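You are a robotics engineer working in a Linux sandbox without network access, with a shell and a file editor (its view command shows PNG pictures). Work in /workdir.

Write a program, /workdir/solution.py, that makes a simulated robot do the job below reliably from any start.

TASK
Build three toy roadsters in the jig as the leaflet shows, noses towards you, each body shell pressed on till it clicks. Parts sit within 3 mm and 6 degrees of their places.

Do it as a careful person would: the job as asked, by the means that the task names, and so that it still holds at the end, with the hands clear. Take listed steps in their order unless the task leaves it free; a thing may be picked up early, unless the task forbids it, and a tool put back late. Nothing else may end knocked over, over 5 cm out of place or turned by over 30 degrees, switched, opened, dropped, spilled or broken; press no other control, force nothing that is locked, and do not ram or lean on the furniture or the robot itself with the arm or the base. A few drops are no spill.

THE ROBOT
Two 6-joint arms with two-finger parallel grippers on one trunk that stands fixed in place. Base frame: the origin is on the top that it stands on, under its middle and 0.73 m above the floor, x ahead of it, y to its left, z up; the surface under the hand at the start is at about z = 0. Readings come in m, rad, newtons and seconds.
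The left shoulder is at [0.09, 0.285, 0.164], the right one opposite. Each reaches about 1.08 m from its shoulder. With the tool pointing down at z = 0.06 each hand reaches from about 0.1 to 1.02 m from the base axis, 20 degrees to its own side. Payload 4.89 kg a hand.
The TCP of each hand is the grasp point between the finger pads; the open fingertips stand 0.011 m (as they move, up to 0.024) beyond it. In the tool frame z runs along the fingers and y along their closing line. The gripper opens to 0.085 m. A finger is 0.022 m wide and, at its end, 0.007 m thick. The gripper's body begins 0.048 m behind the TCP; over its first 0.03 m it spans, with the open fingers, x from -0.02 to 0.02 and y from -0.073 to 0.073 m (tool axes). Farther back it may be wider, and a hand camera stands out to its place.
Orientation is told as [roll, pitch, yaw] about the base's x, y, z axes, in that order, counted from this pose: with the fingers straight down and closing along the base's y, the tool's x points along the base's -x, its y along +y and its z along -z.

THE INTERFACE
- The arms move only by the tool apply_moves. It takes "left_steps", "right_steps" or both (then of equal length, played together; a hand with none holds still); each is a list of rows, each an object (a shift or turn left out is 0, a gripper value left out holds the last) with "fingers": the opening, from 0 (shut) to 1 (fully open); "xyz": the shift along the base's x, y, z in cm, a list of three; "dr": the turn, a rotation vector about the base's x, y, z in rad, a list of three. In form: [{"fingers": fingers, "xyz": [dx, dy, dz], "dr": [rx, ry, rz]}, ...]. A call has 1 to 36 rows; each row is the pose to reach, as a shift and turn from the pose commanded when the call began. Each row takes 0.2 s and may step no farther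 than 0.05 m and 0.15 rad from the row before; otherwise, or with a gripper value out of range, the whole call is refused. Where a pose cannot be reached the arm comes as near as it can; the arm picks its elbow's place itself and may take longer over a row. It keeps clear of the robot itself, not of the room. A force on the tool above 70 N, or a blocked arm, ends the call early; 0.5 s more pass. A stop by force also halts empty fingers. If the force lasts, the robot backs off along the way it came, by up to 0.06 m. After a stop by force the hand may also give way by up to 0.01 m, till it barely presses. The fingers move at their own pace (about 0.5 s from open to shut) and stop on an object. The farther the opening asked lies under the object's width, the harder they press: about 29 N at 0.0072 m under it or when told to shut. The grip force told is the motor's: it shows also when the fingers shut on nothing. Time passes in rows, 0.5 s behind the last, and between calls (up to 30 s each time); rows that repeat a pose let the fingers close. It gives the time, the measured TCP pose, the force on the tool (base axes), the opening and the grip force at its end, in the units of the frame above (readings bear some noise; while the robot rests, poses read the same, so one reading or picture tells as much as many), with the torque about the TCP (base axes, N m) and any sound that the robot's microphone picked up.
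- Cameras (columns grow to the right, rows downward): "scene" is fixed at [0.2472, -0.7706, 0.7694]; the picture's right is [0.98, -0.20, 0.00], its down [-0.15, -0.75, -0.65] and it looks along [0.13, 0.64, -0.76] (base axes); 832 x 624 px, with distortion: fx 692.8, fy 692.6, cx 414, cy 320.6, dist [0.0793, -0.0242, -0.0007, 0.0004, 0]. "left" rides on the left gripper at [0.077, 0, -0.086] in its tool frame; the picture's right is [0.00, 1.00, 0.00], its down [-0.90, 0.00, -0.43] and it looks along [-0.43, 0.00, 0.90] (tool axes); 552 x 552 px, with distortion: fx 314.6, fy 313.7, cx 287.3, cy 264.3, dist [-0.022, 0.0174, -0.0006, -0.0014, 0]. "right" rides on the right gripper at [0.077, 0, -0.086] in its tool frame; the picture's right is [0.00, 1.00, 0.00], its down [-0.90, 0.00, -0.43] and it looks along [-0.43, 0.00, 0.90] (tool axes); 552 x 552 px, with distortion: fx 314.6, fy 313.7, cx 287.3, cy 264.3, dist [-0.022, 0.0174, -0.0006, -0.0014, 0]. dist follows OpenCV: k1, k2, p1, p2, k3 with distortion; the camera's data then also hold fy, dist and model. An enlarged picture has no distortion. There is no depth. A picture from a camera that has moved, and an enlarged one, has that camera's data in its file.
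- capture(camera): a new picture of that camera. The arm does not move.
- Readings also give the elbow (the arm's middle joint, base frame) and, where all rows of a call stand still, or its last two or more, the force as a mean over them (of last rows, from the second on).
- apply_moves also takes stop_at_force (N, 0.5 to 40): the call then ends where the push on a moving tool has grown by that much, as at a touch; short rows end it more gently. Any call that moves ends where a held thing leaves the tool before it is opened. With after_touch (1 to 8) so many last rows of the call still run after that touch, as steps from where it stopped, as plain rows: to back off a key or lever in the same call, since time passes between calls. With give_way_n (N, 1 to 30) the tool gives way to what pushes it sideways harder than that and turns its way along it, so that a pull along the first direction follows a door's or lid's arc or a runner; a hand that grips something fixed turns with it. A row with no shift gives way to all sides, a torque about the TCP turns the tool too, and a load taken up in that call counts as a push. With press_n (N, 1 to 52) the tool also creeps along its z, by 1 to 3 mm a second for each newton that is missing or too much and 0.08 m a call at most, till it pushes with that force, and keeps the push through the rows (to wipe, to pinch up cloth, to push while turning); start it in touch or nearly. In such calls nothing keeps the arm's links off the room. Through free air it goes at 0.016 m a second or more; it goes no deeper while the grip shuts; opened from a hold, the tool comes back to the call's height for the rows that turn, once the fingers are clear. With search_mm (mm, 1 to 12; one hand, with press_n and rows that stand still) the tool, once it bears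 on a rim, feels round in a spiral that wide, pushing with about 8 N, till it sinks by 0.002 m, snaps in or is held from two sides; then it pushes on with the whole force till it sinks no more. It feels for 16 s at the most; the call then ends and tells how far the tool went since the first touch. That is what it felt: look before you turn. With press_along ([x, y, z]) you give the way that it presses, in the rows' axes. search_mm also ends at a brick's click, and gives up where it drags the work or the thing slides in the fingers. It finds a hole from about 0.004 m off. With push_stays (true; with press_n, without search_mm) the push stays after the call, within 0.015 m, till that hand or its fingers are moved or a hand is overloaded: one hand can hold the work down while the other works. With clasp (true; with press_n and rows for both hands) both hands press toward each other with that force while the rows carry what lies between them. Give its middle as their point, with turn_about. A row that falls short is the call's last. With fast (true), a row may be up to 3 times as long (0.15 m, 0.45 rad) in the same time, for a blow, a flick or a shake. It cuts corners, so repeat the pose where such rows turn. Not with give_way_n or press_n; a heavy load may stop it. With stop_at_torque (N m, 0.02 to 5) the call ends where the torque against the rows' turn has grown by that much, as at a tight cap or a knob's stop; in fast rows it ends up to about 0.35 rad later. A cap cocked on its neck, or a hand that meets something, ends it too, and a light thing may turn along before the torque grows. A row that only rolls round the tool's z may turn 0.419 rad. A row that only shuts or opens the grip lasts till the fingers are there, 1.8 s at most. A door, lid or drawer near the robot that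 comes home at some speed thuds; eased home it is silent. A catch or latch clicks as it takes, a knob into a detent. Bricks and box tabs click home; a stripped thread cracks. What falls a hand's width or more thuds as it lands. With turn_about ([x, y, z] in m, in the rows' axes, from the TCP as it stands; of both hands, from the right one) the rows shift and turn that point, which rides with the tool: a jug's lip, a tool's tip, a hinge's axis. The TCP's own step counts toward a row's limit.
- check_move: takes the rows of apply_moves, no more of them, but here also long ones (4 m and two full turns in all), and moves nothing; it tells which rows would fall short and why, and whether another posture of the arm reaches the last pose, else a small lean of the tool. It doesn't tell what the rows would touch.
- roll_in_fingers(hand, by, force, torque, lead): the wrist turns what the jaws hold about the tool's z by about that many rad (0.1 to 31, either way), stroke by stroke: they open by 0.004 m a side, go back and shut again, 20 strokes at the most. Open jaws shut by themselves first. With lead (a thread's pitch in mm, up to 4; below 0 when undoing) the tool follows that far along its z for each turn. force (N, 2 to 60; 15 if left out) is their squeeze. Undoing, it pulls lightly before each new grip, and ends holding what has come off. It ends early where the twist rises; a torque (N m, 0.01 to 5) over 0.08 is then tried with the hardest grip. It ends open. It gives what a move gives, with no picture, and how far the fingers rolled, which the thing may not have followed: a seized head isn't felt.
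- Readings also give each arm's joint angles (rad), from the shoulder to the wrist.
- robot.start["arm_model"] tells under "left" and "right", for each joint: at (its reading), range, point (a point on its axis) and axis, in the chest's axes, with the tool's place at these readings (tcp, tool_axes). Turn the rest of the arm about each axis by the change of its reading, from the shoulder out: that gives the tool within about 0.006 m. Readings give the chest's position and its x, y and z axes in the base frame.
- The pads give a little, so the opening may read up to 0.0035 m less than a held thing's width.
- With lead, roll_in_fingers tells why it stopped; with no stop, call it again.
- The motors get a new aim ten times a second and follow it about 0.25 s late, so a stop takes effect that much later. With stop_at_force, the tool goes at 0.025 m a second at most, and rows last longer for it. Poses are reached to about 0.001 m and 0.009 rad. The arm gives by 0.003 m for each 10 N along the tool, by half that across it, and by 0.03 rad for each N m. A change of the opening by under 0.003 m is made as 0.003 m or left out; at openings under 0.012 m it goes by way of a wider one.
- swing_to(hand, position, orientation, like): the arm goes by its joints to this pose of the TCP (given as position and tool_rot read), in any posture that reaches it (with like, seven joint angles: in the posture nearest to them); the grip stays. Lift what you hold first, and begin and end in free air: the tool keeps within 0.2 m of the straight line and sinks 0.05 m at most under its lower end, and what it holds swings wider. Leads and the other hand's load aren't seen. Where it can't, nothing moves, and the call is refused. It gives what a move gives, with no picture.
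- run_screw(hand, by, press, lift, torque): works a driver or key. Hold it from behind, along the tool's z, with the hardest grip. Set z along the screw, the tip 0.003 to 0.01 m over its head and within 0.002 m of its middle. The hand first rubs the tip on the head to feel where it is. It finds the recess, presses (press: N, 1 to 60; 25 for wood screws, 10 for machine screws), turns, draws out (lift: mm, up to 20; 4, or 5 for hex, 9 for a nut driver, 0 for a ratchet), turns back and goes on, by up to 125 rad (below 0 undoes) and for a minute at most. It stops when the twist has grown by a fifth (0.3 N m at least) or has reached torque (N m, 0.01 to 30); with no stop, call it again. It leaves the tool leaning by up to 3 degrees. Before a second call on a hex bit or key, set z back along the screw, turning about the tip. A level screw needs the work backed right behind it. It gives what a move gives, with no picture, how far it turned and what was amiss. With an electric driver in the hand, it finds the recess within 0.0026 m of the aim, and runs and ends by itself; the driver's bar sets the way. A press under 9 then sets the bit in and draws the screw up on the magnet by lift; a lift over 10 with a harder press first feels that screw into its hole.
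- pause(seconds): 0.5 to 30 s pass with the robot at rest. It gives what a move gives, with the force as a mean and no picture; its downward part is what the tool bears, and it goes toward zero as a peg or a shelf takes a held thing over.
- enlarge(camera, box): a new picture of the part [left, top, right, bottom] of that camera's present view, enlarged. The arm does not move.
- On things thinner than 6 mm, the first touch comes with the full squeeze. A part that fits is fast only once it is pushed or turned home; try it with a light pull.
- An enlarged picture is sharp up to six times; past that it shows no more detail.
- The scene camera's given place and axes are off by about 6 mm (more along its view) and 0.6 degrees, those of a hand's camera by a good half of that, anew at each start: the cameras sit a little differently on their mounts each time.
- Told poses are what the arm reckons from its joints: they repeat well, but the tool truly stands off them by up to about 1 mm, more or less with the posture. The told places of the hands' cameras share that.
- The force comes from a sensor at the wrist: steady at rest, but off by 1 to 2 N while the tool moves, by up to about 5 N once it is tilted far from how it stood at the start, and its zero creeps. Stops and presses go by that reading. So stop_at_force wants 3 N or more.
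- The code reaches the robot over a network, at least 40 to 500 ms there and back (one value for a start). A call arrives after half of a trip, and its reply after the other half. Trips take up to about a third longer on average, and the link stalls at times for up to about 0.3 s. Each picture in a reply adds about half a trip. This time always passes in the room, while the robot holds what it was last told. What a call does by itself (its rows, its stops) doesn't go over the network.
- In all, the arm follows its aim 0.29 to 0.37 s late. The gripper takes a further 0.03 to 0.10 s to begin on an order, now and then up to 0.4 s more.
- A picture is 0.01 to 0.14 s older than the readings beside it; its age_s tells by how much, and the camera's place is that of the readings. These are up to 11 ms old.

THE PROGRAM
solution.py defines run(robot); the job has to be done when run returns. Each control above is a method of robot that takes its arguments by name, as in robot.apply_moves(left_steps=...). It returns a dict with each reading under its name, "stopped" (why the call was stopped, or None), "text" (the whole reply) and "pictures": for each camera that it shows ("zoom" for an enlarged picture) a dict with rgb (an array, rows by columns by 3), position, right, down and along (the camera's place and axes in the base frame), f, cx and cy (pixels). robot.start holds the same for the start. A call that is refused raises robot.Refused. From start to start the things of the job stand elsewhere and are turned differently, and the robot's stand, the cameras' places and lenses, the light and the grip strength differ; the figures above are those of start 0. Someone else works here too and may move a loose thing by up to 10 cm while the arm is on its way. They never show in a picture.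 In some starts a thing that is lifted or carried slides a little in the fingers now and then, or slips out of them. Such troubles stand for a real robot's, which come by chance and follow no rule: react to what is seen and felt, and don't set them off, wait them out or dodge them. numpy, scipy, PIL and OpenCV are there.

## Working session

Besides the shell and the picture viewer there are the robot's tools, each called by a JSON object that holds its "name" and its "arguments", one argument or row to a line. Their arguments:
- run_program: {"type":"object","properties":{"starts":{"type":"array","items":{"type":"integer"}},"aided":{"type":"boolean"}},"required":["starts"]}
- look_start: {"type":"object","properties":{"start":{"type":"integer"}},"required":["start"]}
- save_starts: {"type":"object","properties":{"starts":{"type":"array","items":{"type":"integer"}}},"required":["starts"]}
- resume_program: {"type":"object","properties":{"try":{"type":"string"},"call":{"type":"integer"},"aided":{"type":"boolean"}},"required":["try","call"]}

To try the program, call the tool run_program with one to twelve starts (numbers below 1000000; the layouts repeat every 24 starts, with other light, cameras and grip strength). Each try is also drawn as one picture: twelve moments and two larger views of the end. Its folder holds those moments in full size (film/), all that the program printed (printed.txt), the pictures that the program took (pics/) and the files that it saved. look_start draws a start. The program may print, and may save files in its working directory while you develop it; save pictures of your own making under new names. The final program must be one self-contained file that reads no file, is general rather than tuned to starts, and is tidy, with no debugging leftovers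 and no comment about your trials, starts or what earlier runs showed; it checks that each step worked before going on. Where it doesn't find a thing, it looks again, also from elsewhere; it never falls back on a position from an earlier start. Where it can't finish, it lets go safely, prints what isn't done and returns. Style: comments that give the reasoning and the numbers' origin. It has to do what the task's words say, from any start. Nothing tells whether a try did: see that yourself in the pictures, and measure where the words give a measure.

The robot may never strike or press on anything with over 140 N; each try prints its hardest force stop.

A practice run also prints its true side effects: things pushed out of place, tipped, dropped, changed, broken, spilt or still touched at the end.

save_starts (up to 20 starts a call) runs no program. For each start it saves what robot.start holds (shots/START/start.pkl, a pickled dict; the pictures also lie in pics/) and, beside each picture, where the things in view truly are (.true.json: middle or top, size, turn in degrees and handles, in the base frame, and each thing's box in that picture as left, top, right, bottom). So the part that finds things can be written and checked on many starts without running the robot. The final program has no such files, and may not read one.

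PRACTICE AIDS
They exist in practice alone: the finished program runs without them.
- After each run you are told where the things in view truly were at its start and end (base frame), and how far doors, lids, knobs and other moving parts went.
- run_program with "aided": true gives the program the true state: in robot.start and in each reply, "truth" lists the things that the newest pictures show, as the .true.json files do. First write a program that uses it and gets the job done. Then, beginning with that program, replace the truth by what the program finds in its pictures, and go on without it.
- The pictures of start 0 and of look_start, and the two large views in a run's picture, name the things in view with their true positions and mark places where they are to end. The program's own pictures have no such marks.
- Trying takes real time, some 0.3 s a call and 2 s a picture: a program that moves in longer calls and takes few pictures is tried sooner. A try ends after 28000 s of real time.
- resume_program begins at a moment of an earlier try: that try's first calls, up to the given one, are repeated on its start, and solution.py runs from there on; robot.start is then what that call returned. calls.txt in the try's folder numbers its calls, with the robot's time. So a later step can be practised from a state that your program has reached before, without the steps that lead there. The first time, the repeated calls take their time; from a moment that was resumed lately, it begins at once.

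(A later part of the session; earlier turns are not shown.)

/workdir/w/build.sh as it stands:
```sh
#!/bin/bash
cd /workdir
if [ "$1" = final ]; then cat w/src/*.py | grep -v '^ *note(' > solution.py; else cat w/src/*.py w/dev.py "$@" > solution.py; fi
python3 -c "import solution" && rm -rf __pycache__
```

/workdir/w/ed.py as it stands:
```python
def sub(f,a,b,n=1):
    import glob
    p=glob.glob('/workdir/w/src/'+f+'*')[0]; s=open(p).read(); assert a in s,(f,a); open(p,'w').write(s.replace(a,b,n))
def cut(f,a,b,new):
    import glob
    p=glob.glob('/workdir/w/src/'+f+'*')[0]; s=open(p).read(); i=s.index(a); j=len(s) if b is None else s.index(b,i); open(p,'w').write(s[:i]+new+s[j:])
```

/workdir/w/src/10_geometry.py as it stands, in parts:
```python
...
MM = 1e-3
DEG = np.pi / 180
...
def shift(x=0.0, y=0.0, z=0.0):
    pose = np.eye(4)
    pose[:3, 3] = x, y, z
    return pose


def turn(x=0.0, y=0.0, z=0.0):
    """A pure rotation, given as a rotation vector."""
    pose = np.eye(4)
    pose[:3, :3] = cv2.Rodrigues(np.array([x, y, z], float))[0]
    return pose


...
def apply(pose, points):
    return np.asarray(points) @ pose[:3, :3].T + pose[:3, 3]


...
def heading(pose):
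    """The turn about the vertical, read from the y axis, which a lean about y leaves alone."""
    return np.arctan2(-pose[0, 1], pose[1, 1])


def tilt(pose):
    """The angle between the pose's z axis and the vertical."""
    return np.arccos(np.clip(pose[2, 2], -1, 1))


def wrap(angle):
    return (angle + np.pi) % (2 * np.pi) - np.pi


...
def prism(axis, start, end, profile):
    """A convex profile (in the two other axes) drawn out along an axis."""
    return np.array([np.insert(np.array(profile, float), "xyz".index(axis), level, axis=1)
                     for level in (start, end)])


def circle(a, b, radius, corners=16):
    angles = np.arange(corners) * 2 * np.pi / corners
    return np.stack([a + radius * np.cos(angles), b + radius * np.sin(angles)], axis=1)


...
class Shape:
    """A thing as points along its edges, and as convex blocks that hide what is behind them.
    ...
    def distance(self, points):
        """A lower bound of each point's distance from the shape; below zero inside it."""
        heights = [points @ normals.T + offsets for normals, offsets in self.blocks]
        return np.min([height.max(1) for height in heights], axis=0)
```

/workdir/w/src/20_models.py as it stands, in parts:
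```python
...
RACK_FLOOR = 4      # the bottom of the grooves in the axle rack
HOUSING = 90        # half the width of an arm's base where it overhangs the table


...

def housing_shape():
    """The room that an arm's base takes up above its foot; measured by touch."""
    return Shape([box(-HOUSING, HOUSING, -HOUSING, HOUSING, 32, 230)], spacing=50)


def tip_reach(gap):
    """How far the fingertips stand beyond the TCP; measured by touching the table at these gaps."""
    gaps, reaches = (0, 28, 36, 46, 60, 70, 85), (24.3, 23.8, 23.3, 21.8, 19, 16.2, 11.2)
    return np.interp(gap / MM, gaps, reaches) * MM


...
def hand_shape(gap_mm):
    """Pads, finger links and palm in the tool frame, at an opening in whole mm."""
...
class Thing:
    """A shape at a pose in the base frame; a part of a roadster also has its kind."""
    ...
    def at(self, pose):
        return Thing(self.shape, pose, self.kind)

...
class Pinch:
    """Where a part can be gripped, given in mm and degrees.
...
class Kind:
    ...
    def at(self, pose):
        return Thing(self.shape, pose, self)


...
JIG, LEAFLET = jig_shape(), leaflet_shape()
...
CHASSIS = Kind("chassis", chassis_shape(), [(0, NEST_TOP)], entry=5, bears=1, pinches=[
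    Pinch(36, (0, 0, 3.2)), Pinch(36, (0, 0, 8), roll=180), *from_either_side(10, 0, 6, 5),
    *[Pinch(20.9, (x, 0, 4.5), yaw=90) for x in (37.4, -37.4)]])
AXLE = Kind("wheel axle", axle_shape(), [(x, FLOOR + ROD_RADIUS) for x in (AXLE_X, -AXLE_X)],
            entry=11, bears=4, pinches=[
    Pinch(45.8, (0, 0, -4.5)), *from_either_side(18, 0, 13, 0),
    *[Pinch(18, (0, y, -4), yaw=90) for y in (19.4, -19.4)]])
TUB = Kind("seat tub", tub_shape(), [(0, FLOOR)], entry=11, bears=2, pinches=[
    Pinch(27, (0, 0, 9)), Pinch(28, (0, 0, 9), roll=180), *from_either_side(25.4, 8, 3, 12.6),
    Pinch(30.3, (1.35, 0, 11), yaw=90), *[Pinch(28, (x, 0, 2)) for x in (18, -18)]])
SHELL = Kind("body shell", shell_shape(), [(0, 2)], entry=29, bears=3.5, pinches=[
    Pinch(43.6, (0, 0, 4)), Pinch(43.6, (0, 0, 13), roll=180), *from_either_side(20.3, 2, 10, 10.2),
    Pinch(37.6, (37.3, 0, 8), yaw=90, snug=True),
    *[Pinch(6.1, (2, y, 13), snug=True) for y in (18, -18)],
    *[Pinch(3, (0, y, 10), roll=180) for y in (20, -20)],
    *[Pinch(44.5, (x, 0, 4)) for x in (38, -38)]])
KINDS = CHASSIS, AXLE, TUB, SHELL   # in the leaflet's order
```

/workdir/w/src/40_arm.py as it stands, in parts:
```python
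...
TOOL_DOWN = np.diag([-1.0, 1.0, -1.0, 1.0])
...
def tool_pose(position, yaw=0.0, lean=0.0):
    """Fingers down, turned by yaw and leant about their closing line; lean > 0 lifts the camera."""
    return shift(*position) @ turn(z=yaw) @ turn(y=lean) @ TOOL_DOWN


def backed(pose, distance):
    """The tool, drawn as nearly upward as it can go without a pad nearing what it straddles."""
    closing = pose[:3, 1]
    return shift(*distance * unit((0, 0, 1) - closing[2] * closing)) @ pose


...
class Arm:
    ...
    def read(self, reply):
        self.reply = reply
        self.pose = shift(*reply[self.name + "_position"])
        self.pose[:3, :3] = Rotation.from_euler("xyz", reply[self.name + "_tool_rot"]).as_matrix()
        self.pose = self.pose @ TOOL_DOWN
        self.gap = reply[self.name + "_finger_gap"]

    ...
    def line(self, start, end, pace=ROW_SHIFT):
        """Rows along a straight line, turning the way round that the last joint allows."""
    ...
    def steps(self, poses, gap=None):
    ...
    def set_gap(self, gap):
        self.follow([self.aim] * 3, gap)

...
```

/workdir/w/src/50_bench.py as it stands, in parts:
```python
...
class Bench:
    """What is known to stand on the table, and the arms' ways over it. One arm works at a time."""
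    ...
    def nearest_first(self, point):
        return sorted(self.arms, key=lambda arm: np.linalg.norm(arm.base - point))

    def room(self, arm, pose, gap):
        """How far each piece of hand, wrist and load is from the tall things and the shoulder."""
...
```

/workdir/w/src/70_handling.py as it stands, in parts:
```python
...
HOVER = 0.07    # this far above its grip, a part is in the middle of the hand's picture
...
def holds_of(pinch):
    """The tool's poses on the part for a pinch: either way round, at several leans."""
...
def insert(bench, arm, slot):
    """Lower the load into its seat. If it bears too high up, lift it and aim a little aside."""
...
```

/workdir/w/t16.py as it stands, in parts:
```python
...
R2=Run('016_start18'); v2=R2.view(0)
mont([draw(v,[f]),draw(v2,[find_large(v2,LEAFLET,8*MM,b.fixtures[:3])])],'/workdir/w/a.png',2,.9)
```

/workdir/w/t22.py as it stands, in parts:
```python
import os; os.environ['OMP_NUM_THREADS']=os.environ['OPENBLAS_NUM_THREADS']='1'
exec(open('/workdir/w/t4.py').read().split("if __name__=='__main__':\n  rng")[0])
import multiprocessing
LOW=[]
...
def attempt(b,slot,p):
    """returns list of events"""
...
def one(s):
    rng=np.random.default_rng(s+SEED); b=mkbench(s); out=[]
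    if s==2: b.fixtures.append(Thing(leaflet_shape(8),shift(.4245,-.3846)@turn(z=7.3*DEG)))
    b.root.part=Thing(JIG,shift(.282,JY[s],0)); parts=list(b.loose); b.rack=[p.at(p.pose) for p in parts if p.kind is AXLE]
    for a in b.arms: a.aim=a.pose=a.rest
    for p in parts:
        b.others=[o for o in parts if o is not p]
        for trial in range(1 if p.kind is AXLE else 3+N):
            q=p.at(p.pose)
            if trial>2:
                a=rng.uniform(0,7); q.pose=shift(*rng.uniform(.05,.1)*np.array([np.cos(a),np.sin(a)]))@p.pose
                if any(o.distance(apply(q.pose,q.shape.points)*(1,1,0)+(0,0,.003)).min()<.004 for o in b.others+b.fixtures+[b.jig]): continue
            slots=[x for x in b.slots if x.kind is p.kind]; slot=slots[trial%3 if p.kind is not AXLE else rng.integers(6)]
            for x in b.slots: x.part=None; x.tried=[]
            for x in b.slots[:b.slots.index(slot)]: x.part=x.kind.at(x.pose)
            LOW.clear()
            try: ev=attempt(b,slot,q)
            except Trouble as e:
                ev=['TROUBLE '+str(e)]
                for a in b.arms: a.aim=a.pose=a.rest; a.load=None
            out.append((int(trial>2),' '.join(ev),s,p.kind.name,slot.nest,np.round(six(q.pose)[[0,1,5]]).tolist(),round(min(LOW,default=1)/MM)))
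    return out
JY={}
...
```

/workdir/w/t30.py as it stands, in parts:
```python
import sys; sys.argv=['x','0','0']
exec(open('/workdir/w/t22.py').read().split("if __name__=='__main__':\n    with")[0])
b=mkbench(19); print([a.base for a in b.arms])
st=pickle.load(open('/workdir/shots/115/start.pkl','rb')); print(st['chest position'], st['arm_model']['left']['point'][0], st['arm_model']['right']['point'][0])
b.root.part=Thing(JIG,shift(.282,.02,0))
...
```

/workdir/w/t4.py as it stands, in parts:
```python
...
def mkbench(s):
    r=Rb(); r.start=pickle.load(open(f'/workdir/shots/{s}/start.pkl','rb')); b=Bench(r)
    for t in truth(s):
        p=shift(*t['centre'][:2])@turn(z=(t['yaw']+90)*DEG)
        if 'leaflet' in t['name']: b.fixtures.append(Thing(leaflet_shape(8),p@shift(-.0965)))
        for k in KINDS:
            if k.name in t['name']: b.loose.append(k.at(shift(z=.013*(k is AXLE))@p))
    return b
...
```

```bash
cd /workdir && ls -lt w | head -70; ls runs | sed 's/_start/ /' | awk '{a[$1]=a[$1]" "$2} END{for(k in a) print k,a[k]}' | sort
```

```text
total 14528
-rw-r--r-- 1 agent agent    1093 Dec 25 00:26 t30.py
-rw-r--r-- 1 agent agent   88836 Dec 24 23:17 final_candidate_2.py
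-rw-r--r-- 1 agent agent     983 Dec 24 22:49 exp_push.py
-rw-r--r-- 1 agent agent   87527 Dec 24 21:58 final_candidate_1.py
-rw-r--r-- 1 agent agent     945 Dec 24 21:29 exp_renest.py
-rw-r--r-- 1 agent agent  633184 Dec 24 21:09 a.png
-rw-r--r-- 1 agent agent    1921 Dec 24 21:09 e3.py
-rw-r--r-- 1 agent agent     730 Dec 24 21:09 exp_show.py
-rw-r--r-- 1 agent agent    1129 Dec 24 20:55 exp_nest.py
-rw-r--r-- 1 agent agent     780 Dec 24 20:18 t23.py
-rw-r--r-- 1 agent agent    4241 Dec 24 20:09 t22.py
-rw-r--r-- 1 agent agent    5686 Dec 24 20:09 e2.py
-rw-r--r-- 1 agent agent    1319 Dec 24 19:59 t21.py
-rw-r--r-- 1 agent agent   18719 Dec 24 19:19 tidy1.py
drwxr-xr-x 2 agent agent    4096 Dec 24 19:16 src_019
-rw-r--r-- 1 agent agent    1121 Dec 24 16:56 t20.py
-rw-r--r-- 1 agent agent    1232 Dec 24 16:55 t17.py
-rw-r--r-- 1 agent agent     624 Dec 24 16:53 t19.py
-rw-r--r-- 1 agent agent     878 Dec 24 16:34 t18.py
drwxr-xr-x 2 agent agent    4096 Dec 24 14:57 src
-rw-r--r-- 1 agent agent     392 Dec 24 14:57 t16.py
-rw-r--r-- 1 agent agent     891 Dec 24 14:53 t15.py
-rw-r--r-- 1 agent agent    1252 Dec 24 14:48 t14.py
-rw-r--r-- 1 agent agent     352 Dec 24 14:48 t13.py
-rw-r--r-- 1 agent agent     848 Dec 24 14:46 t12.py
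-rw-r--r-- 1 agent agent     867 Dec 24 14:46 t11.py
drwxr-xr-x 2 agent agent    4096 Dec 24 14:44 src_016
-rw-r--r-- 1 agent agent    1584 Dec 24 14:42 tf.py
-rw-r--r-- 1 agent agent     968 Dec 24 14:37 ts2.py
-rw-r--r-- 1 agent agent     911 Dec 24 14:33 ts4.py
-rw-r--r-- 1 agent agent     853 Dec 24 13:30 t9.py
-rw-r--r-- 1 agent agent    1099 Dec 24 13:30 sabotage.py
-rw-r--r-- 1 agent agent     846 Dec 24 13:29 ts3.py
-rw-r--r-- 1 agent agent    2261 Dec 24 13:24 ts.py
-rwxr-xr-x 1 agent agent     431 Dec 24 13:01 sh.sh
-rw-r--r-- 1 agent agent     793 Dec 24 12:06 t10.py
-rw-r--r-- 1 agent agent    1151 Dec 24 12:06 stat.py
-rwxr-xr-x 1 agent agent     210 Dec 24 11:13 lg.sh
-rw-r--r-- 1 agent agent    1768 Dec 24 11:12 t4.py
-rw-r--r-- 1 agent agent    2435 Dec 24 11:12 dev.py
-rw-r--r-- 1 agent agent     345 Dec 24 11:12 ed.py
-rw-r--r-- 1 agent agent     294 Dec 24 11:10 shellp.pkl
-rw-r--r-- 1 agent agent    6479 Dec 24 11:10 fit5.py
-rw-r--r-- 1 agent agent    6487 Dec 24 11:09 fit4.py
-rw-r--r-- 1 agent agent    1190 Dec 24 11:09 t8.py
-rw-r--r-- 1 agent agent    5763 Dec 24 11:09 fit3.py
-rw-r--r-- 1 agent agent    1691 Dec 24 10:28 t7.py
-rw-r--r-- 1 agent agent    1361 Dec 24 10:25 t6.py
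-rw-r--r-- 1 agent agent    5618 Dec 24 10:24 fit2.py
-rw-r--r-- 1 agent agent 3096727 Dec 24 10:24 b.png
-rw-r--r-- 1 agent agent     663 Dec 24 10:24 t5.py
-rw-r--r-- 1 agent agent    1880 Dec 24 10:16 probe.py
-rwxr-xr-x 1 agent agent     204 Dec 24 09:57 build.sh
-rw-r--r-- 1 agent agent    1401 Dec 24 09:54 t3.py
-rw-r--r-- 1 agent agent    1978 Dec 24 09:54 off.py
-rw-r--r-- 1 agent agent     583 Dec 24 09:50 t2.py
-rw-r--r-- 1 agent agent    2861 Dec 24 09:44 t1.py
-rw-r--r-- 1 agent agent    8660 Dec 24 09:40 fitshape.py
-rw-r--r-- 1 agent agent    1744 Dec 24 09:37 ortho.py
-rw-r--r-- 1 agent agent    2355 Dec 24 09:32 lib0.py
-rw-r--r-- 1 agent agent 2935340 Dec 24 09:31 m2.png
-rw-r--r-- 1 agent agent 2587268 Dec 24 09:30 m3.png
-rw-r--r-- 1 agent agent 2562833 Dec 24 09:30 m1.png
-rw-r--r-- 1 agent agent 2585921 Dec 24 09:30 m0.png
-rw-r--r-- 1 agent agent     556 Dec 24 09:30 mont.py
003  7
004  7
005  7
006  9
007  16
008  0 16 21
009  0 16
010  16 40
011  1 14 16 2 20 3
012  16
013  1 11 16 19 20 6
014  10 12 13 4 5 8
015  20
016  10 12 15 17 18 22 4 8
017  16 2 20 22 23 25 33 4
018  16 2 22 25 33
019  48 49 50 51 52 53 54 55 56 57 58 59
020  60 61 62 63 64 65 66 67 68 69 70 71
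021  62 64 65 68 69 74 83 89
022  1 69 74
023  74 75 76 77
024  74 75 76 77
025  90 91 92 93 94 95
026  78 79 96 97 98 99
027  100 101 102 103 104 105 106 107 108 109 110 111
028  112 113 114 115 116 117 118 119 120 121 122 123
```

```bash
cd /workdir && cat > /tmp/v.py <<'EOF'
import json,glob,numpy as np,cv2
P=np.array([.1,.353,.007]); out=[]
for f in sorted(glob.glob('/workdir/runs/028_start115/pics/*_zoom.json')):
    j=json.load(open(f)); 
    if 'position' not in j: print(j.keys()); break
    d=P-np.array(j['position']); s=[d@np.array(j[k]) for k in('right','down','along')]
    if s[2]<.05: continue
    ff=j.get('f') or j.get('fx'); u,v=j['cx']+ff*s[0]/s[2],j['cy']+ff*s[1]/s[2]
    im=cv2.imread(f[:-4]+'png'); h,w=im.shape[:2]
    n=int(f.split('/')[-1][:3])
    if 20<u<w-20 and 20<v<h-20 and n>85:
        r=int(ff*.11/s[2]); c=cv2.getRectSubPix(im,(2*r,2*r),(u,v)); c=cv2.resize(c,(400,400)); cv2.putText(c,str(n),(5,25),0,.8,(0,255,255),2); out.append(c); print(n,np.round(j['position'],2),round(ff/s[2]/1000,2))
out=out[:6]
while len(out)%3: out.append(out[0]*0)
cv2.imwrite('/workdir/w/a.png',np.vstack([np.hstack(out[i:i+3]) for i in range(0,len(out),3)]))
EOF
python3 /tmp/v.py
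```

```text
121 [0.16 0.28 0.32] 1.06
125 [0.16 0.28 0.24] 1.45
128 [0.28 0.28 0.2 ] 1.28
144 [0.21 0.3  0.32] 1.09
179 [0.13 0.18 0.32] 1.04
233 [0.2  0.3  0.24] 1.5
236 [0.32 0.3  0.2 ] 1.2
288 [0.13 0.18 0.24] 1.4
```

View /workdir/w/a.png

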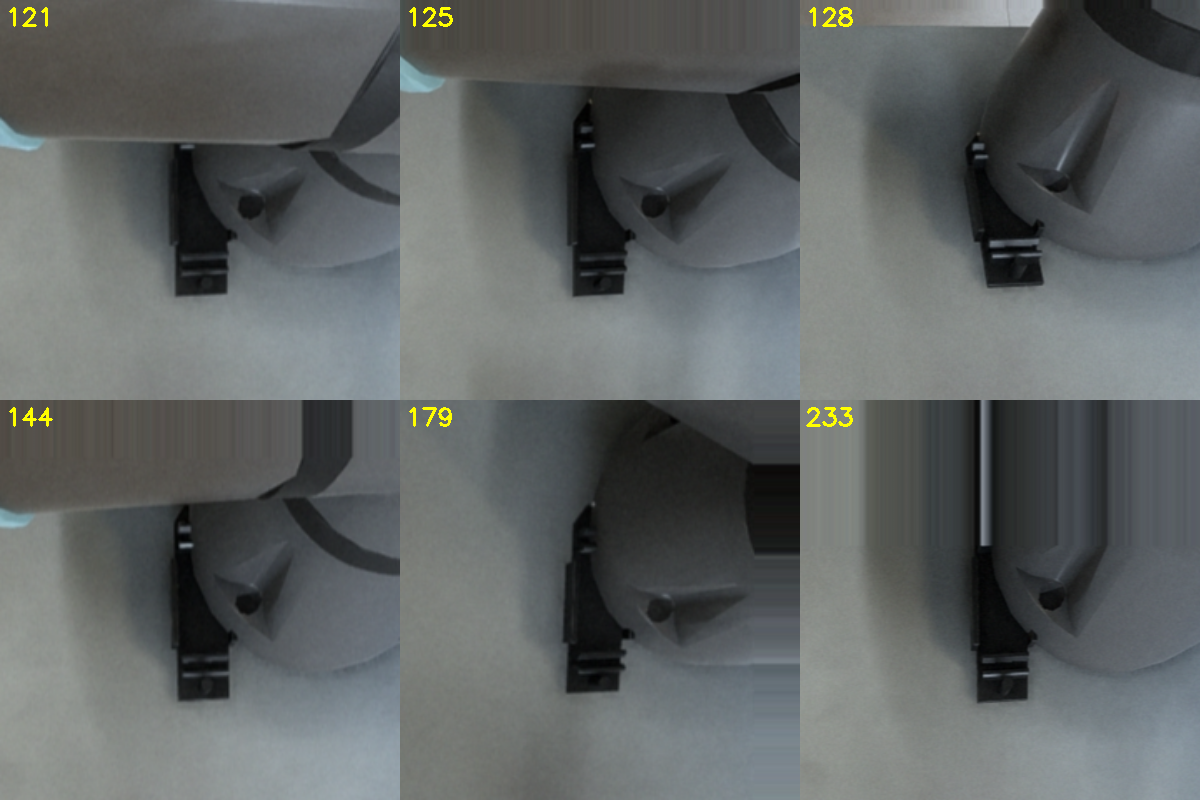

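```bash
cd /workdir && grep -l "housing" runs/*/solution.py | head -3; tail -45 runs/015_start20/solution.py; cat runs/015_start20/printed.txt | head -60; cat runs/015_start20/notes.txt | tail -40 | cut -c1-220
```

```text
runs/013_start1/solution.py
runs/013_start11/solution.py
runs/013_start16/solution.py
import numpy as np
from scipy.spatial.transform import Rotation as R
def run(robot):
    s=robot.start
    print(s['text'][:200]); q=s['right_joint angles']; print(q, s['right_elbow'])
    robot.capture(camera='scene')
clock: 504.9
left_position: [-0.05, 0.2, 0.38]
left_tool_rot: [-0.004, 0.0, -1.503]
left_ft_force: [0.8, -0.4, -0.1]
left_ft_torque: [0.05, 0.11, 0.01]
left_finger_gap: 0.0547
left_gripper_force: 0.0

[0.374, 0.716, 0.0, 2.506, 4.187, 1.087, 1.223] [0.3171, -0.3121, 0.4851]cat: runs/015_start20/notes.txt: No such file or directory
```

```bash
cd /workdir && tail -60 runs/012_start16/solution.py; cat runs/012_start16/printed.txt | head -80 | cut -c1-220; cat w/probe.py
```

```text
def run(robot):
    def show(tag,r):
        p=robot.enlarge(camera='left',box=[0,0,552,552])
        print(tag,r['left_position'],r['left_ft_force'],r['left_ft_torque'],[(t['centre'],t['tilt']) for t in p['truth'] if 'shell' in t['name'] and t['centre'][1]<-.2])
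    for i in range(6):
        show('up',robot.apply_moves(left_steps=[{'xyz':[0,0,1.0]}]*2))
    for i in range(8):
        show('on',robot.apply_moves(left_steps=[{'xyz':[0.4,2,0]}]*2))
up [0.1932, -0.3904, 0.0376] [0.6, 0.5, -1.3] [-0.07, 0.14, -0.01] [([0.188, -0.39, 0.023], 0)]
up [0.1937, -0.3905, 0.0457] [1.5, -0.4, -7.6] [0.0, -0.1, 0.07] [([0.188, -0.39, 0.031], 1)]
up [0.1941, -0.3903, 0.0559] [2.6, 0.8, -7.4] [0.0, -0.22, 0.03] [([0.188, -0.39, 0.04], 15)]
up [0.1939, -0.3902, 0.0666] [1.8, 1.9, -6.2] [-0.04, -0.13, -0.01] [([0.187, -0.39, 0.049], 29)]
up [0.1939, -0.3894, 0.0753] [1.4, 3.2, -7.6] [0.09, -0.23, -0.09] [([0.187, -0.389, 0.057], 37)]
up [0.1943, -0.3895, 0.0881] [3.1, 4.7, -4.4] [0.07, -0.1, -0.09] [([0.188, -0.389, 0.068], 43)]
on [0.1976, -0.3706, 0.0881] [0.1, 0.2, -0.5] [-0.02, 0.04, 0.01] [([0.191, -0.37, 0.068], 43)]
on [0.2017, -0.3504, 0.0876] [0.8, 0.5, -0.2] [-0.09, 0.14, 0.01] [([0.195, -0.35, 0.068], 43)]
on [0.2054, -0.3307, 0.0874] [1.0, 0.2, -0.5] [-0.03, 0.16, 0.0] [([0.199, -0.33, 0.068], 43)]
on [0.2095, -0.3105, 0.0883] [0.6, 0.5, -0.4] [-0.08, 0.11, 0.01] [([0.203, -0.31, 0.068], 43)]
on [0.2135, -0.2901, 0.0879] [0.6, 0.4, -0.1] [-0.06, 0.1, 0.02] [([0.207, -0.29, 0.068], 43)]
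on [0.2179, -0.2701, 0.0879] [0.7, 0.2, -0.4] [-0.04, 0.12, 0.0] [([0.211, -0.27, 0.068], 43)]
on [0.2217, -0.2508, 0.0876] [0.6, 0.3, -0.2] [-0.05, 0.1, 0.01] [([0.215, -0.25, 0.068], 43)]
on [0.2254, -0.2299, 0.0877] [0.4, -0.3, -0.5] [0.04, 0.09, -0.02] [([0.219, -0.23, 0.068], 43)]


def run(robot):
    bench = Bench(robot)
    find_leaflet(bench)
    find_jig(bench)
    R, L = bench.arms
    calibrate(bench, R)
    bench.arms = [R]
    survey(bench, SURVEY[0], [SHELL, TUB])
    for kind, spot in ((SHELL, shift(.45, 0.03)), (TUB, shift(.45, 0.03))):
        arm, held = pick(bench, kind, spot)
        home = arm.aim
        def inhand(tag):
            part = kind.at(arm.pose @ held)
            v = arm.look(part.corners); part = kind.at(v.hand.pose @ held)
            note(tag, v, [part], six(part.pose)); refit_held(v, part)
        inhand('closed')
        arm.move(shift(z=.03) @ arm.aim); inhand('lifted')
        bench.go(arm, shift(z=.01) @ spot @ inverse(held)); inhand('carried')
        arm.feel(shift(z=.0005) @ spot @ inverse(held), 4)
        arm.set_gap(.085); inhand('open')
        part = kind.at(spot)
        for yaw, leans in ((0, (-45, -15, 35)), (-45, (-25,)), (-90, (-45, 10)), (45, (10,)), (90, (-50, -20)), (135, (-25,)), (180, (-45, -15, 35))):
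            for lean in leans:
                if bench.face(arm, part.middle, 0.15, (yaw,), (lean,)):
                    note('round', arm.look(part.corners), [part], yaw, lean)
        bench.go(arm, shift(z=.03) @ spot @ inverse(held), gap=kind.width + .012)
        lean = 30
        hold = shift(z=kind.tips + 11 * MM * abs(np.sin(lean * DEG))) @ turn(y=lean * DEG) @ TOOL_DOWN @ shift(z=-tip_reach(kind.width))
        arm.move(shift(z=.02) @ spot @ hold); arm.feel(spot @ hold, 5)
        home = home @ held
        held = inverse(hold)
        inhand('lean open'); arm.set_gap(kind.width - SQUEEZE); inhand('lean closed')
        arm.move(shift(z=.03) @ arm.aim); inhand('lean lifted')
        bench.go(arm, shift(z=.01) @ home @ hold); inhand('lean carried')
        arm.feel(shift(z=.0005) @ home @ hold, 4); arm.set_gap(kind.width + .01); arm.move(shift(z=.06) @ arm.aim)
```

```bash
cd /workdir && sed -e 's/for o in b.others+b.fixtures+\[b.jig\]): continue/for o in b.others+b.fixtures[:1]+b.fixtures[3:]+[b.jig]) or min(np.hypot(*(q.corners-a.base)[:,:2].T).min() for a in b.arms)<.045: continue/' -e 's/for trial in range(1 if p.kind is AXLE else 3+N)/for trial in range(3,0 if p.kind is AXLE else 3+N)/' w/t22.py > w/t31.py && time python3 w/t31.py 10 5; nproc
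```

```text
(1, 'NOGRIP') 24
(1, 'NOLAY NOLAY NOLAY NOLAY FAIL') 1
(1, 'draw laid ok') 25
(1, 'draw ok') 82
(1, 'laid ok') 24
(1, 'noway NOLAY noway NOLAY noway NOLAY noway NOLAY FAIL') 1
(1, 'ok') 788
lowest 56
(1, 'NOGRIP', 0, 'seat tub', 2, [143.0, -436.0, -18.0], 1000)
(1, 'NOLAY NOLAY NOLAY NOLAY FAIL', 1, 'body shell', 0, [125.0, -314.0, -11.0], 71)
(1, 'NOGRIP', 4, 'chassis', 0, [142.0, 377.0, 14.0], 1000)
(1, 'NOGRIP', 4, 'body shell', 2, [98.0, -295.0, -3.0], 1000)
(1, 'NOGRIP', 5, 'body shell', 0, [102.0, -310.0, -16.0], 1000)
(1, 'NOGRIP', 6, 'chassis', 2, [133.0, 330.0, -14.0], 1000)
(1, 'NOGRIP', 6, 'seat tub', 1, [119.0, -349.0, -6.0], 1000)
(1, 'NOGRIP', 7, 'chassis', 1, [152.0, 389.0, 0.0], 1000)
(1, 'NOGRIP', 7, 'body shell', 2, [102.0, -311.0, 9.0], 1000)
(1, 'NOGRIP', 8, 'chassis', 2, [122.0, 336.0, 18.0], 1000)
(1, 'NOGRIP', 11, 'chassis', 0, [159.0, 402.0, -22.0], 1000)
(1, 'NOGRIP', 11, 'chassis', 0, [156.0, 417.0, -22.0], 1000)
(1, 'NOGRIP', 11, 'seat tub', 1, [109.0, -354.0, 1.0], 1000)
(1, 'NOGRIP', 12, 'chassis', 1, [127.0, 349.0, -16.0], 1000)
(1, 'NOGRIP', 13, 'body shell', 2, [100.0, -311.0, 0.0], 1000)
(1, 'NOGRIP', 15, 'body shell', 1, [98.0, -348.0, -2.0], 1000)
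(1, 'NOGRIP', 19, 'chassis', 1, [103.0, 333.0, -3.0], 1000)
(1, 'NOGRIP', 19, 'chassis', 2, [140.0, 384.0, 16.0], 1000)
(1, 'NOGRIP', 20, 'seat tub', 1, [54.0, -331.0, -33.0], 1000)
(1, 'NOGRIP', 20, 'seat tub', 0, [118.0, -373.0, -33.0], 1000)
(1, 'NOGRIP', 20, 'seat tub', 2, [25.0, -313.0, -33.0], 1000)
(1, 'NOGRIP', 20, 'seat tub', 2, [33.0, -345.0, -33.0], 1000)
(1, 'NOGRIP', 21, 'chassis', 2, [117.0, 359.0, 15.0], 1000)
(1, 'NOGRIP', 21, 'chassis', 0, [155.0, 381.0, 15.0], 1000)
(1, 'NOGRIP', 23, 'chassis', 2, [95.0, 326.0, 0.0], 1000)
(1, 'noway NOLAY noway NOLAY noway NOLAY noway NOLAY FAIL', 23, 'body shell', 2, [176.0, -449.0, -10.0], 73)
2
real	6m24.877s
user	9m33.099s
sys	0m2.283s
```

```bash
cd /workdir && tail -3 runs/028_start115/calls.txt && cat > w/exp_map.py <<'EOF'


import re
def _run(robot):
    robot.start.setdefault('pictures', {})
    for n in ('left', 'right'):
        if n not in robot.start['pictures']:
            robot.start['pictures'][n] = robot.capture(camera=n)['pictures'][n]
    robot.start.setdefault('arm_model', {'left': {'point': [[.06, .42, 0]]}, 'right': {'point': [[.06, -.42, 0]]}})
    bench = Bench(robot)
    R, L = bench.arms
    print(robot.start['left_joint angles'])
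    R.set_gap(0.0)
    for z in (8, 20, 35, 60, 90):
        out = []
        for az in (-110, -90, -67, -45, -22, 0, 22):
            d = np.array([np.cos(az * DEG), np.sin(az * DEG), 0])
            rs = np.arange(140, 40, -3)[:33]
            res = None
            for lean in (80,):
                def pose(r):
                    p = tool_pose((*(L.base + d * r * MM)[:2], z * MM), (az + 180) * DEG, -lean * DEG)
                    if p[:3, 2] @ d > 0: p = tool_pose((*(L.base + d * r * MM)[:2], z * MM), (az + 180) * DEG, lean * DEG)
                    if p[2, 0] < 0: p = p @ turn(z=np.pi)
                    return p @ shift(z=-.0243)
                first = pose(140)
                mid = tool_pose((.3, 0, .35))
                rows = [R.line(R.aim, mid)[-1], shift(z=.2) @ pose(200), pose(200)] + [pose(r) for r in rs]
                try:
                    t = robot.check_move(**R.steps(rows))['text']
                except robot.Refused as e:
                    t = 'REF ' + str(e)
                m = re.search(r'\(row (\d+): ([^;]*)', t)
                res = (f"{rs[int(m[1]) - 4] if int(m[1]) > 3 else 'row' + m[1]}{'' if 'body' in m[2] else ' ' + m[2][:20]}" if m else t[:30])
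            out.append(f'{az}: {res}')
        print(z, out)
EOF
w/build.sh w/exp_map.py
```

```text
261 956.0 s enlarge
262 971.6 s check_move
263 976.9 s apply_moves
```

{"name": "resume_program", "arguments": {
  "try": "028_start115",
  "call": 263,
  "aided": true
}}

```text
start 115: the program ran to its end; ended at 984 s after 38 calls; force stops 0; side effects: none; picture: runs/030_start115/film.png
truly, at the start (base frame, m): roadster chassis middle [0.188, 0.196, 0.007], turned -84.0 degrees; wheel axle middle [0.484, 0.342, 0.013], turned -26.0 degrees; wheel axle middle [0.47, 0.313, 0.013], turned -26.0 degrees; seat tub middle [0.292, -0.174, 0.013], turned -13.0 degrees; roadster chassis middle [0.141, 0.278, 0.007], turned -93.0 degrees; wheel axle middle [0.456, 0.284, 0.013], turned -26.0 degrees; wheel axle middle [0.442, 0.255, 0.013], turned -26.0 degrees; seat tub middle [0.337, -0.357, 0.013], turned 18.0 degrees; roadster chassis middle [0.212, 0.379, 0.007], turned -74.0 degrees; wheel axle middle [0.428, 0.227, 0.013], turned -26.0 degrees; wheel axle middle [0.414, 0.198, 0.013], turned -26.0 degrees; seat tub middle [0.25, -0.423, 0.013], turned -110.0 degrees; body shell middle [0.141, -0.174, 0.015], turned -78.0 degrees; body shell middle [0.267, -0.259, 0.015], turned -90.0 degrees; body shell middle [0.213, -0.341, 0.015], turned -99.0 degrees; roadster leaflet middle [0.538, -0.255, 0.133], turned -102.0 degrees
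truly, at the end (base frame, m): roadster chassis middle [0.281, -0.068, 0.021], turned -90.0 degrees; wheel axle middle [0.484, 0.342, 0.013], turned -26.0 degrees; wheel axle middle [0.47, 0.313, 0.013], turned -26.0 degrees; seat tub middle [0.292, -0.174, 0.013], turned -13.0 degrees; roadster chassis middle [0.1, 0.353, 0.007], turned -87.0 degrees; wheel axle middle [0.456, 0.284, 0.013], turned -26.0 degrees; wheel axle middle [0.442, 0.255, 0.013], turned -26.0 degrees; seat tub middle [0.337, -0.357, 0.013], turned 18.0 degrees; roadster chassis middle [0.282, 0.02, 0.021], turned -90.0 degrees; wheel axle middle [0.428, 0.227, 0.013], turned -26.0 degrees; wheel axle middle [0.414, 0.198, 0.013], turned -26.0 degrees; seat tub middle [0.25, -0.423, 0.013], turned -110.0 degrees; body shell middle [0.141, -0.174, 0.015], turned -78.0 degrees; body shell middle [0.267, -0.259, 0.015], turned -90.0 degrees; body shell middle [0.213, -0.341, 0.015], turned -99.0 degrees
[1.459, -0.675, 0.0, 1.918, 1.244, 1.573, -0.042]
8 ['-110: row2', '-90: row3', '-67: every row is in reach', '-45: 44', '-22: every row is in reach', '0: row2 joint 3 at its end (', '22: row2 joint 3 at its end (']
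20 ['-110: row2', '-90: row3', '-67: 92', '-45: 95', '-22: 83', '0: row2 joint 3 at its end (', '22: row2 joint 3 at its end (']
35 ['-110: row2', '-90: row3', '-67: 98', '-45: 101', '-22: 86', '0: row2 joint 3 at its end (', '22: row2 joint 3 at its end (']
60 ['-110: row2', '-90: row3', '-67: 98', '-45: 101', '-22: 86', '0: row2 joint 3 at its end (', '22: row2 joint 3 at its end (']
90 ['-110: row2', '-90: row3', '-67: 62 the arm would meet t', '-45: 62 the arm would meet t', '-22: 59 the arm would meet t', '0: row2 joint 3 at its end (', '22: row2 joint 3 at its end (']
END 979s sim, 912s real
```

```bash
cd /workdir && python3 - <<'EOF'
s=open('w/exp_map.py').read()
i=s.index("    R.set_gap(0.0)")
s=s[:i]+'''    R.set_gap(0.0); L.set_gap(0.0)
    def probe(A, B, az, z, off=0, lean=85, rs=np.arange(124, 58, -2)):
        az = az * B.side; off = off * B.side
        d = np.array([np.cos(az * DEG), np.sin(az * DEG), 0])
        def pose(r):
            p = tool_pose((*(B.base + d * r * MM)[:2], z * MM), (az + off + 180) * DEG, -lean * DEG)
            if p[:3, 2] @ d > 0: p = tool_pose((*(B.base + d * r * MM)[:2], z * MM), (az + off + 180) * DEG, lean * DEG)
            if p[2, 0] < 0: p = p @ turn(z=np.pi)
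            return p @ shift(z=-.0243)
        rows = [tool_pose((.35, 0, .35)), shift(z=.1) @ pose(220), pose(150)] + [pose(r) for r in rs]
        try:
            t = robot.check_move(**A.steps(rows))['text']
        except robot.Refused as e:
            return 'REF'
        m = re.search(r'\\(row (\\d+): ([^;]*)', t)
        if not m: return 'free'
        if int(m[1]) <= 4: return '-'
        return f"{rs[int(m[1]) - 4]}{'' if 'body' in m[2] else '(' + m[2][-12:] + ')'}"
    for A in (R, L):
        for B in (L, R):
            for off in (0, 30, -30):
                print(A.name, 'on', B.name, 'off', off, ' '.join(f'{az}:{r}' for az in range(-130, 91, 10) if (r := probe(A, B, az, 55, off)) != '-'))
    print('height', [(z, probe(R, L, -45, z, 0, 90)) for z in (12, 15, 18, 21, 24, 70, 74, 78, 82, 86, 90, 94)])
'''
open('w/exp_map.py','w').write(s)
EOF
w/build.sh w/exp_map.py
```

```text
(no output)
```

{"name": "resume_program", "arguments": {
  "try": "028_start115",
  "call": 263,
  "aided": true
}}

```text
start 115: the program ran to its end; ended at 1017 s after 292 calls; force stops 0; side effects: none; picture: runs/031_start115/film.png
truly, at the start (base frame, m): roadster chassis middle [0.188, 0.196, 0.007], turned -84.0 degrees; wheel axle middle [0.484, 0.342, 0.013], turned -26.0 degrees; wheel axle middle [0.47, 0.313, 0.013], turned -26.0 degrees; seat tub middle [0.292, -0.174, 0.013], turned -13.0 degrees; roadster chassis middle [0.141, 0.278, 0.007], turned -93.0 degrees; wheel axle middle [0.456, 0.284, 0.013], turned -26.0 degrees; wheel axle middle [0.442, 0.255, 0.013], turned -26.0 degrees; seat tub middle [0.337, -0.357, 0.013], turned 18.0 degrees; roadster chassis middle [0.212, 0.379, 0.007], turned -74.0 degrees; wheel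 axle middle [0.428, 0.227, 0.013], turned -26.0 degrees; wheel axle middle [0.414, 0.198, 0.013], turned -26.0 degrees; seat tub middle [0.25, -0.423, 0.013], turned -110.0 degrees; body shell middle [0.141, -0.174, 0.015], turned -78.0 degrees; body shell middle [0.267, -0.259, 0.015], turned -90.0 degrees; body shell middle [0.213, -0.341, 0.015], turned -99.0 degrees; roadster leaflet middle [0.538, -0.255, 0.133], turned -102.0 degrees
truly, at the end (base frame, m): roadster chassis middle [0.281, -0.068, 0.021], turned -90.0 degrees; wheel axle middle [0.484, 0.342, 0.013], turned -26.0 degrees; wheel axle middle [0.47, 0.313, 0.013], turned -26.0 degrees; seat tub middle [0.292, -0.174, 0.013], turned -13.0 degrees; roadster chassis middle [0.1, 0.353, 0.007], turned -87.0 degrees; wheel axle middle [0.456, 0.284, 0.013], turned -26.0 degrees; wheel axle middle [0.442, 0.255, 0.013], turned -26.0 degrees; seat tub middle [0.337, -0.357, 0.013], turned 18.0 degrees; roadster chassis middle [0.282, 0.02, 0.021], turned -90.0 degrees; wheel axle middle [0.428, 0.227, 0.013], turned -26.0 degrees; wheel axle middle [0.414, 0.198, 0.013], turned -26.0 degrees; seat tub middle [0.25, -0.423, 0.013], turned -110.0 degrees; body shell middle [0.141, -0.174, 0.015], turned -78.0 degrees; body shell middle [0.267, -0.259, 0.015], turned -90.0 degrees; body shell middle [0.213, -0.341, 0.015], turned -99.0 degrees
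[1.459, -0.675, 0.0, 1.918, 1.244, 1.573, -0.042]
right on left off 0 -80:92 -70:98 -60:100 -50:100 -40:98 -30:92 -20:88
right on left off 30 -100:100 -90:94 -80:94 -70:100 -60:102 -50:102 -40:98
right on left off -30 -60:102 -50:102 -40:100 -30:94 -20:86 -10:94 0:100
right on right off 0 -80:90 -70:98 -60:100 -50:100 -40:98 -30:92 -20:88 -10:96 0:100 10:100 20:100 30:94 40:92 50:98 60:100
right on right off 30 -100:100 -90:94 -80:94 -70:100 -60:102 -50:102 -40:98 -30:90 -20:92 -10:98 0:102 10:102 20:100 30:92 40:94 50:100
right on right off -30 -60:102 -50:102 -40:100 -30:94 -20:86 -10:94 0:100 10:102 20:102 30:96 40:90 50:98 60:102 70:102 80:100
left on left off 0 -80:90 -70:96 -60:100 -50:100 -40:98 -30:92 -20:88 -10:96 0:100 10:102 20:100 30:94 40:92 50:98 60:102
left on left off 30 -100:98 -90:92 -80:92 -70:98 -60:102 -50:102 -40:98 -30:90 -20:92 -10:98 0:102 10:102 20:100 30:94 40:94 50:100
left on left off -30 -60:102 -50:102 -40:100 -30:96 -20:88 -10:94 0:100 10:102 20:102 30:96 40:90 50:98 60:102 70:104 80:102
left on right off 0 -80:92 -70:98 -60:102 -50:102 -40:100 -30:92 -20:90
left on right off 30 -100:100 -90:94 -80:94 -70:100 -60:104 -50:102 -40:100
left on right off -30 -60:104(he shoulder)) -50:104 -40:102 -30:96 -20:88 -10:96 0:100
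height [(12, 'free'), (15, 'free'), (18, 'free'), (21, '98'), (24, '98'), (70, '98'), (74, '98'), (78, '98'), (82, '98'), (86, '98'), (90, '60(he other arm)'), (94, '62(he other arm)')]
END 981s sim, 353s real
```

```bash
cd /workdir && cp -r w/src w/src_028 && grep -n "HOUSING\|housing" w/src/*.py && python3 - <<'EOF'
import sys; sys.path.insert(0,'/workdir/w')
from ed import *
sub('20',"HOUSING = 90        # half the width of an arm's base where it overhangs the table\n","")
cut('20','def housing_shape','def tip_reach','''def housing_shape():
    """The collar with which an arm's base overhangs the table; measured with check_move."""
    return Shape([prism("z", 32, 76, circle(0, 0, 101, 24))], spacing=50)


''')
EOF
w/build.sh; cat > w/t32.py <<'EOF'
import sys; sys.argv=['x','0','0']
exec(open('/workdir/w/t22.py').read().split("if __name__=='__main__':\n    with")[0])
CASES=[(19,'chassis',2,[100,353,3]),(0,'seat tub',2,[143,-436,-18]),(1,'body shell',0,[125,-314,-11]),(4,'chassis',0,[142,377,14]),(4,'body shell',2,[98,-295,-3]),(5,'body shell',0,[102,-310,-16]),(6,'chassis',2,[133,330,-14]),(6,'seat tub',1,[119,-349,-6]),(7,'chassis',1,[152,389,0]),(7,'body shell',2,[102,-311,9]),(8,'chassis',2,[122,336,18]),(11,'chassis',0,[159,402,-22]),(11,'chassis',0,[156,417,-22]),(11,'seat tub',1,[109,-354,1]),(12,'chassis',1,[127,349,-16]),(13,'body shell',2,[100,-311,0]),(15,'body shell',1,[98,-348,-2]),(19,'chassis',1,[103,333,-3]),(19,'chassis',2,[140,384,16]),(20,'seat tub',1,[54,-331,-33]),(20,'seat tub',0,[118,-373,-33]),(20,'seat tub',2,[25,-313,-33]),(20,'seat tub',2,[33,-345,-33]),(21,'chassis',2,[117,359,15]),(21,'chassis',0,[155,381,15]),(23,'chassis',2,[95,326,0]),(23,'body shell',2,[176,-449,-10])]
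def setup(c):
    s,name,nest,(x,y,a)=c
    b=mkbench(s); kind=[k for k in KINDS if k.name==name][0]
    b.root.part=Thing(JIG,shift(.282,JY[s],0)); b.rack=[p.at(p.pose) for p in b.loose if p.kind is AXLE]
    for arm in b.arms: arm.aim=arm.pose=arm.rest
    p=kind.at(shift(x*MM,y*MM,0)@turn(z=a*DEG))
    me=min((o for o in b.loose if o.kind is kind),key=lambda o:np.linalg.norm(o.middle-p.middle)+abs(wrap(heading(o.pose)-a*DEG)))
    b.others=[o for o in b.loose if o is not me and KINDS.index(o.kind)>=KINDS.index(kind)]; b.loose=b.others+[p]
    slot=[x for x in b.slots if x.kind is kind][nest]
    for x in b.slots[:b.slots.index(slot)]: x.part=x.kind.at(x.pose)
    return b,slot,p
def case(c):
    b,slot,p=setup(c)
    base=b.nearest_first(p.middle)[0].base
    out=np.hypot(*(p.corners-base)[:,:2].T).max()/MM-100
    try: ev=attempt(b,slot,p)
    except Trouble as e: ev=['TROUBLE',str(e)]
    return c,round(out),ev
if __name__=='__main__':
    with multiprocessing.Pool(2) as P:
        for r in P.map(case,CASES,1): print(*r)
EOF
time python3 w/t32.py
```

```text
w/src/20_models.py:15:HOUSING = 90        # half the width of an arm's base where it overhangs the table
w/src/20_models.py:112:def housing_shape():
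w/src/20_models.py:114:    return Shape([box(-HOUSING, HOUSING, -HOUSING, HOUSING, 32, 230)], spacing=50)
w/src/50_bench.py:63:        self.housings = [Thing(housing_shape(), shift(*arm.base[:2])) for arm in self.arms]
w/src/50_bench.py:109:        distances = [thing.distance(centres) for thing in self.fixtures + self.housings]
w/src/70_handling.py:149:                or any(housing.distance(points).min() < 0.012 for housing in bench.housings))
(19, 'chassis', 2, [100, 353, 3]) 21 ['NOGRIP']
(0, 'seat tub', 2, [143, -436, -18]) 24 ['NOGRIP']
(1, 'body shell', 0, [125, -314, -11]) 68 ['draw', 'laid', 'ok']
(4, 'chassis', 0, [142, 377, 14]) 42 ['NOGRIP']
(4, 'body shell', 2, [98, -295, -3]) 70 ['draw', 'laid', 'ok']
(5, 'body shell', 0, [102, -310, -16]) 52 ['NOGRIP']
(6, 'chassis', 2, [133, 330, -14]) 66 ['draw', 'laid', 'ok']
(6, 'seat tub', 1, [119, -349, -6]) 23 ['NOGRIP']
(7, 'chassis', 1, [152, 389, 0]) 50 ['draw', 'laid', 'ok']
(7, 'body shell', 2, [102, -311, 9]) 66 ['draw', 'laid', 'ok']
(8, 'chassis', 2, [122, 336, 18]) 42 ['draw', 'laid', 'ok']
(11, 'chassis', 0, [159, 402, -22]) 54 ['NOGRIP']
(11, 'chassis', 0, [156, 417, -22]) 49 ['NOGRIP']
(11, 'seat tub', 1, [109, -354, 1]) 14 ['NOGRIP']
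(12, 'chassis', 1, [127, 349, -16]) 49 ['draw', 'laid', 'ok']
(13, 'body shell', 2, [100, -311, 0]) 60 ['draw', 'laid', 'ok']
(15, 'body shell', 1, [98, -348, -2]) 30 ['NOGRIP']
(19, 'chassis', 1, [103, 333, -3]) 40 ['NOGRIP']
(19, 'chassis', 2, [140, 384, 16]) 38 ['NOGRIP']
(20, 'seat tub', 1, [54, -331, -33]) 21 ['NOGRIP']
(20, 'seat tub', 0, [118, -373, -33]) -1 ['NOGRIP']
(20, 'seat tub', 2, [25, -313, -33]) 48 ['draw', 'laid', 'ok']
(20, 'seat tub', 2, [33, -345, -33]) 16 ['NOGRIP']
(21, 'chassis', 2, [117, 359, 15]) 26 ['NOGRIP']
(21, 'chassis', 0, [155, 381, 15]) 53 ['draw', 'laid', 'ok']
(23, 'chassis', 2, [95, 326, 0]) 38 ['draw', 'laid', 'ok']
(23, 'body shell', 2, [176, -449, -10]) 77 ['draw', 'ok']
real	0m3.730s
user	0m6.795s
sys	0m0.072s
```

```bash
cd /workdir && cat > w/t33.py <<'EOF'
exec(open('/workdir/w/t32.py').read().split("if __name__=='__main__':\n    with multiprocessing.Pool(2) as P:\n        for r")[0])
def why(c):
    b,slot,p=setup(c); best=[]
    for i,pinch in enumerate(p.kind.pinches):
        for arm in b.arms:
            for k,hold in enumerate(holds_of(pinch)):
                pose=p.pose@hold
                if tilt(pose@TOOL_DOWN)>62*DEG: continue
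                g=pinch.width+12*MM
                r=[b.room(arm,backed(pose,k),g).min()/MM for k in (0,.035,HOVER)]
                H=b.housings; b.housings=[]; F=b.fixtures; 
                r2=min(b.room(arm,q,g).min()/MM for q in (pose,pose@shift(z=-HOVER))); b.housings=H
                pts=apply(pose,hand_shape(round(g/MM)-4).points)
                r3=min(h.distance(pts).min() for h in H)/MM
                best.append((round(min(r)),round(min(r2,r3)),i,arm.name[0],k))
    return c,max(best),max(best,key=lambda x:x[1])
CHASSIS.pinches+=[Pinch(25.8,(x,0,3.5)) for x in (35,-35)]+[Pinch(6.8,(x,0,4)) for x in (41,-41)]
TUB.pinches+=[Pinch(14,(x,0,3)) for x in (31,-31)]
SHELL.pinches+=[Pinch(43,(x,0,4)) for x in (46,-44)]
for c in CASES:
    if case(c)[2][-1]!='ok' or 1: print(*why(c),case(c)[2])
EOF
python3 w/t33.py
```

```text
(19, 'chassis', 2, [100, 353, 3]) (-11, 1, 8, 'r', 5) (-11, 1, 8, 'r', 5) ['NOGRIP']
(0, 'seat tub', 2, [143, -436, -18]) (8, 10, 7, 'r', 5) (6, 11, 7, 'r', 17) ['draw', 'laid', 'ok']
(1, 'body shell', 0, [125, -314, -11]) (16, 16, 11, 'r', 5) (15, 18, 11, 'l', 4) ['draw', 'laid', 'ok']
(4, 'chassis', 0, [142, 377, 14]) (14, 15, 8, 'l', 5) (14, 15, 8, 'l', 5) ['draw', 'laid', 'ok']
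(4, 'body shell', 2, [98, -295, -3]) (16, 16, 11, 'l', 5) (14, 18, 11, 'l', 4) ['draw', 'laid', 'ok']
(5, 'body shell', 0, [102, -310, -16]) (-4, -1000, 11, 'l', 5) (-6, -1, 11, 'l', 4) ['NOGRIP']
(6, 'chassis', 2, [133, 330, -14]) (37, 38, 8, 'r', 4) (37, 38, 8, 'r', 4) ['draw', 'laid', 'ok']
(6, 'seat tub', 1, [119, -349, -6]) (-5, 5, 7, 'r', 5) (-5, 5, 7, 'r', 5) ['NOGRIP']
(7, 'chassis', 1, [152, 389, 0]) (26, 26, 8, 'r', 17) (26, 26, 8, 'r', 4) ['draw', 'laid', 'ok']
(7, 'body shell', 2, [102, -311, 9]) (18, 19, 11, 'l', 17) (18, 19, 11, 'l', 4) ['draw', 'laid', 'ok']
(8, 'chassis', 2, [122, 336, 18]) (4, 8, 4, 'l', 14) (2, 8, 4, 'r', 8) ['draw', 'laid', 'ok']
(11, 'chassis', 0, [159, 402, -22]) (31, 32, 8, 'r', 4) (31, 32, 8, 'r', 4) ['draw', 'laid', 'ok']
(11, 'chassis', 0, [156, 417, -22]) (24, 24, 8, 'r', 17) (24, 24, 8, 'r', 4) ['draw', 'laid', 'ok']
(11, 'seat tub', 1, [109, -354, 1]) (-13, 1, 7, 'r', 5) (-13, 1, 7, 'r', 5) ['NOGRIP']
(12, 'chassis', 1, [127, 349, -16]) (22, 22, 8, 'r', 4) (22, 22, 8, 'r', 4) ['draw', 'laid', 'ok']
(13, 'body shell', 2, [100, -311, 0]) (11, 12, 11, 'r', 5) (11, 12, 11, 'r', 5) ['draw', 'laid', 'ok']
(15, 'body shell', 1, [98, -348, -2]) (-13, 0, 11, 'r', 5) (-13, 0, 11, 'r', 5) ['NOGRIP']
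(19, 'chassis', 1, [103, 333, -3]) (7, 9, 8, 'r', 5) (5, 10, 8, 'r', 17) ['draw', 'laid', 'ok']
(19, 'chassis', 2, [140, 384, 16]) (10, 11, 8, 'l', 5) (10, 11, 8, 'l', 5) ['NOLAY', 'draw', 'laid', 'ok']
(20, 'seat tub', 1, [54, -331, -33]) (-6, 4, 8, 'r', 14) (-6, 4, 8, 'r', 14) ['NOGRIP']
(20, 'seat tub', 0, [118, -373, -33]) (-30, -11, 4, 'r', 5) (-30, -11, 4, 'r', 5) ['NOGRIP']
(20, 'seat tub', 2, [25, -313, -33]) (22, 22, 8, 'r', 13) (21, 22, 8, 'r', 8) ['draw', 'laid', 'ok']
(20, 'seat tub', 2, [33, -345, -33]) (-7, 4, 8, 'r', 14) (-7, 4, 8, 'r', 14) ['NOGRIP']
(21, 'chassis', 2, [117, 359, 15]) (-6, 4, 8, 'l', 5) (-6, 4, 8, 'l', 5) ['NOGRIP']
(21, 'chassis', 0, [155, 381, 15]) (24, -1000, 8, 'l', 17) (21, 23, 8, 'r', 16) ['draw', 'laid', 'ok']
(23, 'chassis', 2, [95, 326, 0]) (3, 8, 8, 'r', 5) (1, 8, 8, 'r', 4) ['draw', 'laid', 'ok']
(23, 'body shell', 2, [176, -449, -10]) (49, 32, 11, 'r', 4) (43, 39, 9, 'r', 4) ['draw', 'ok']
```

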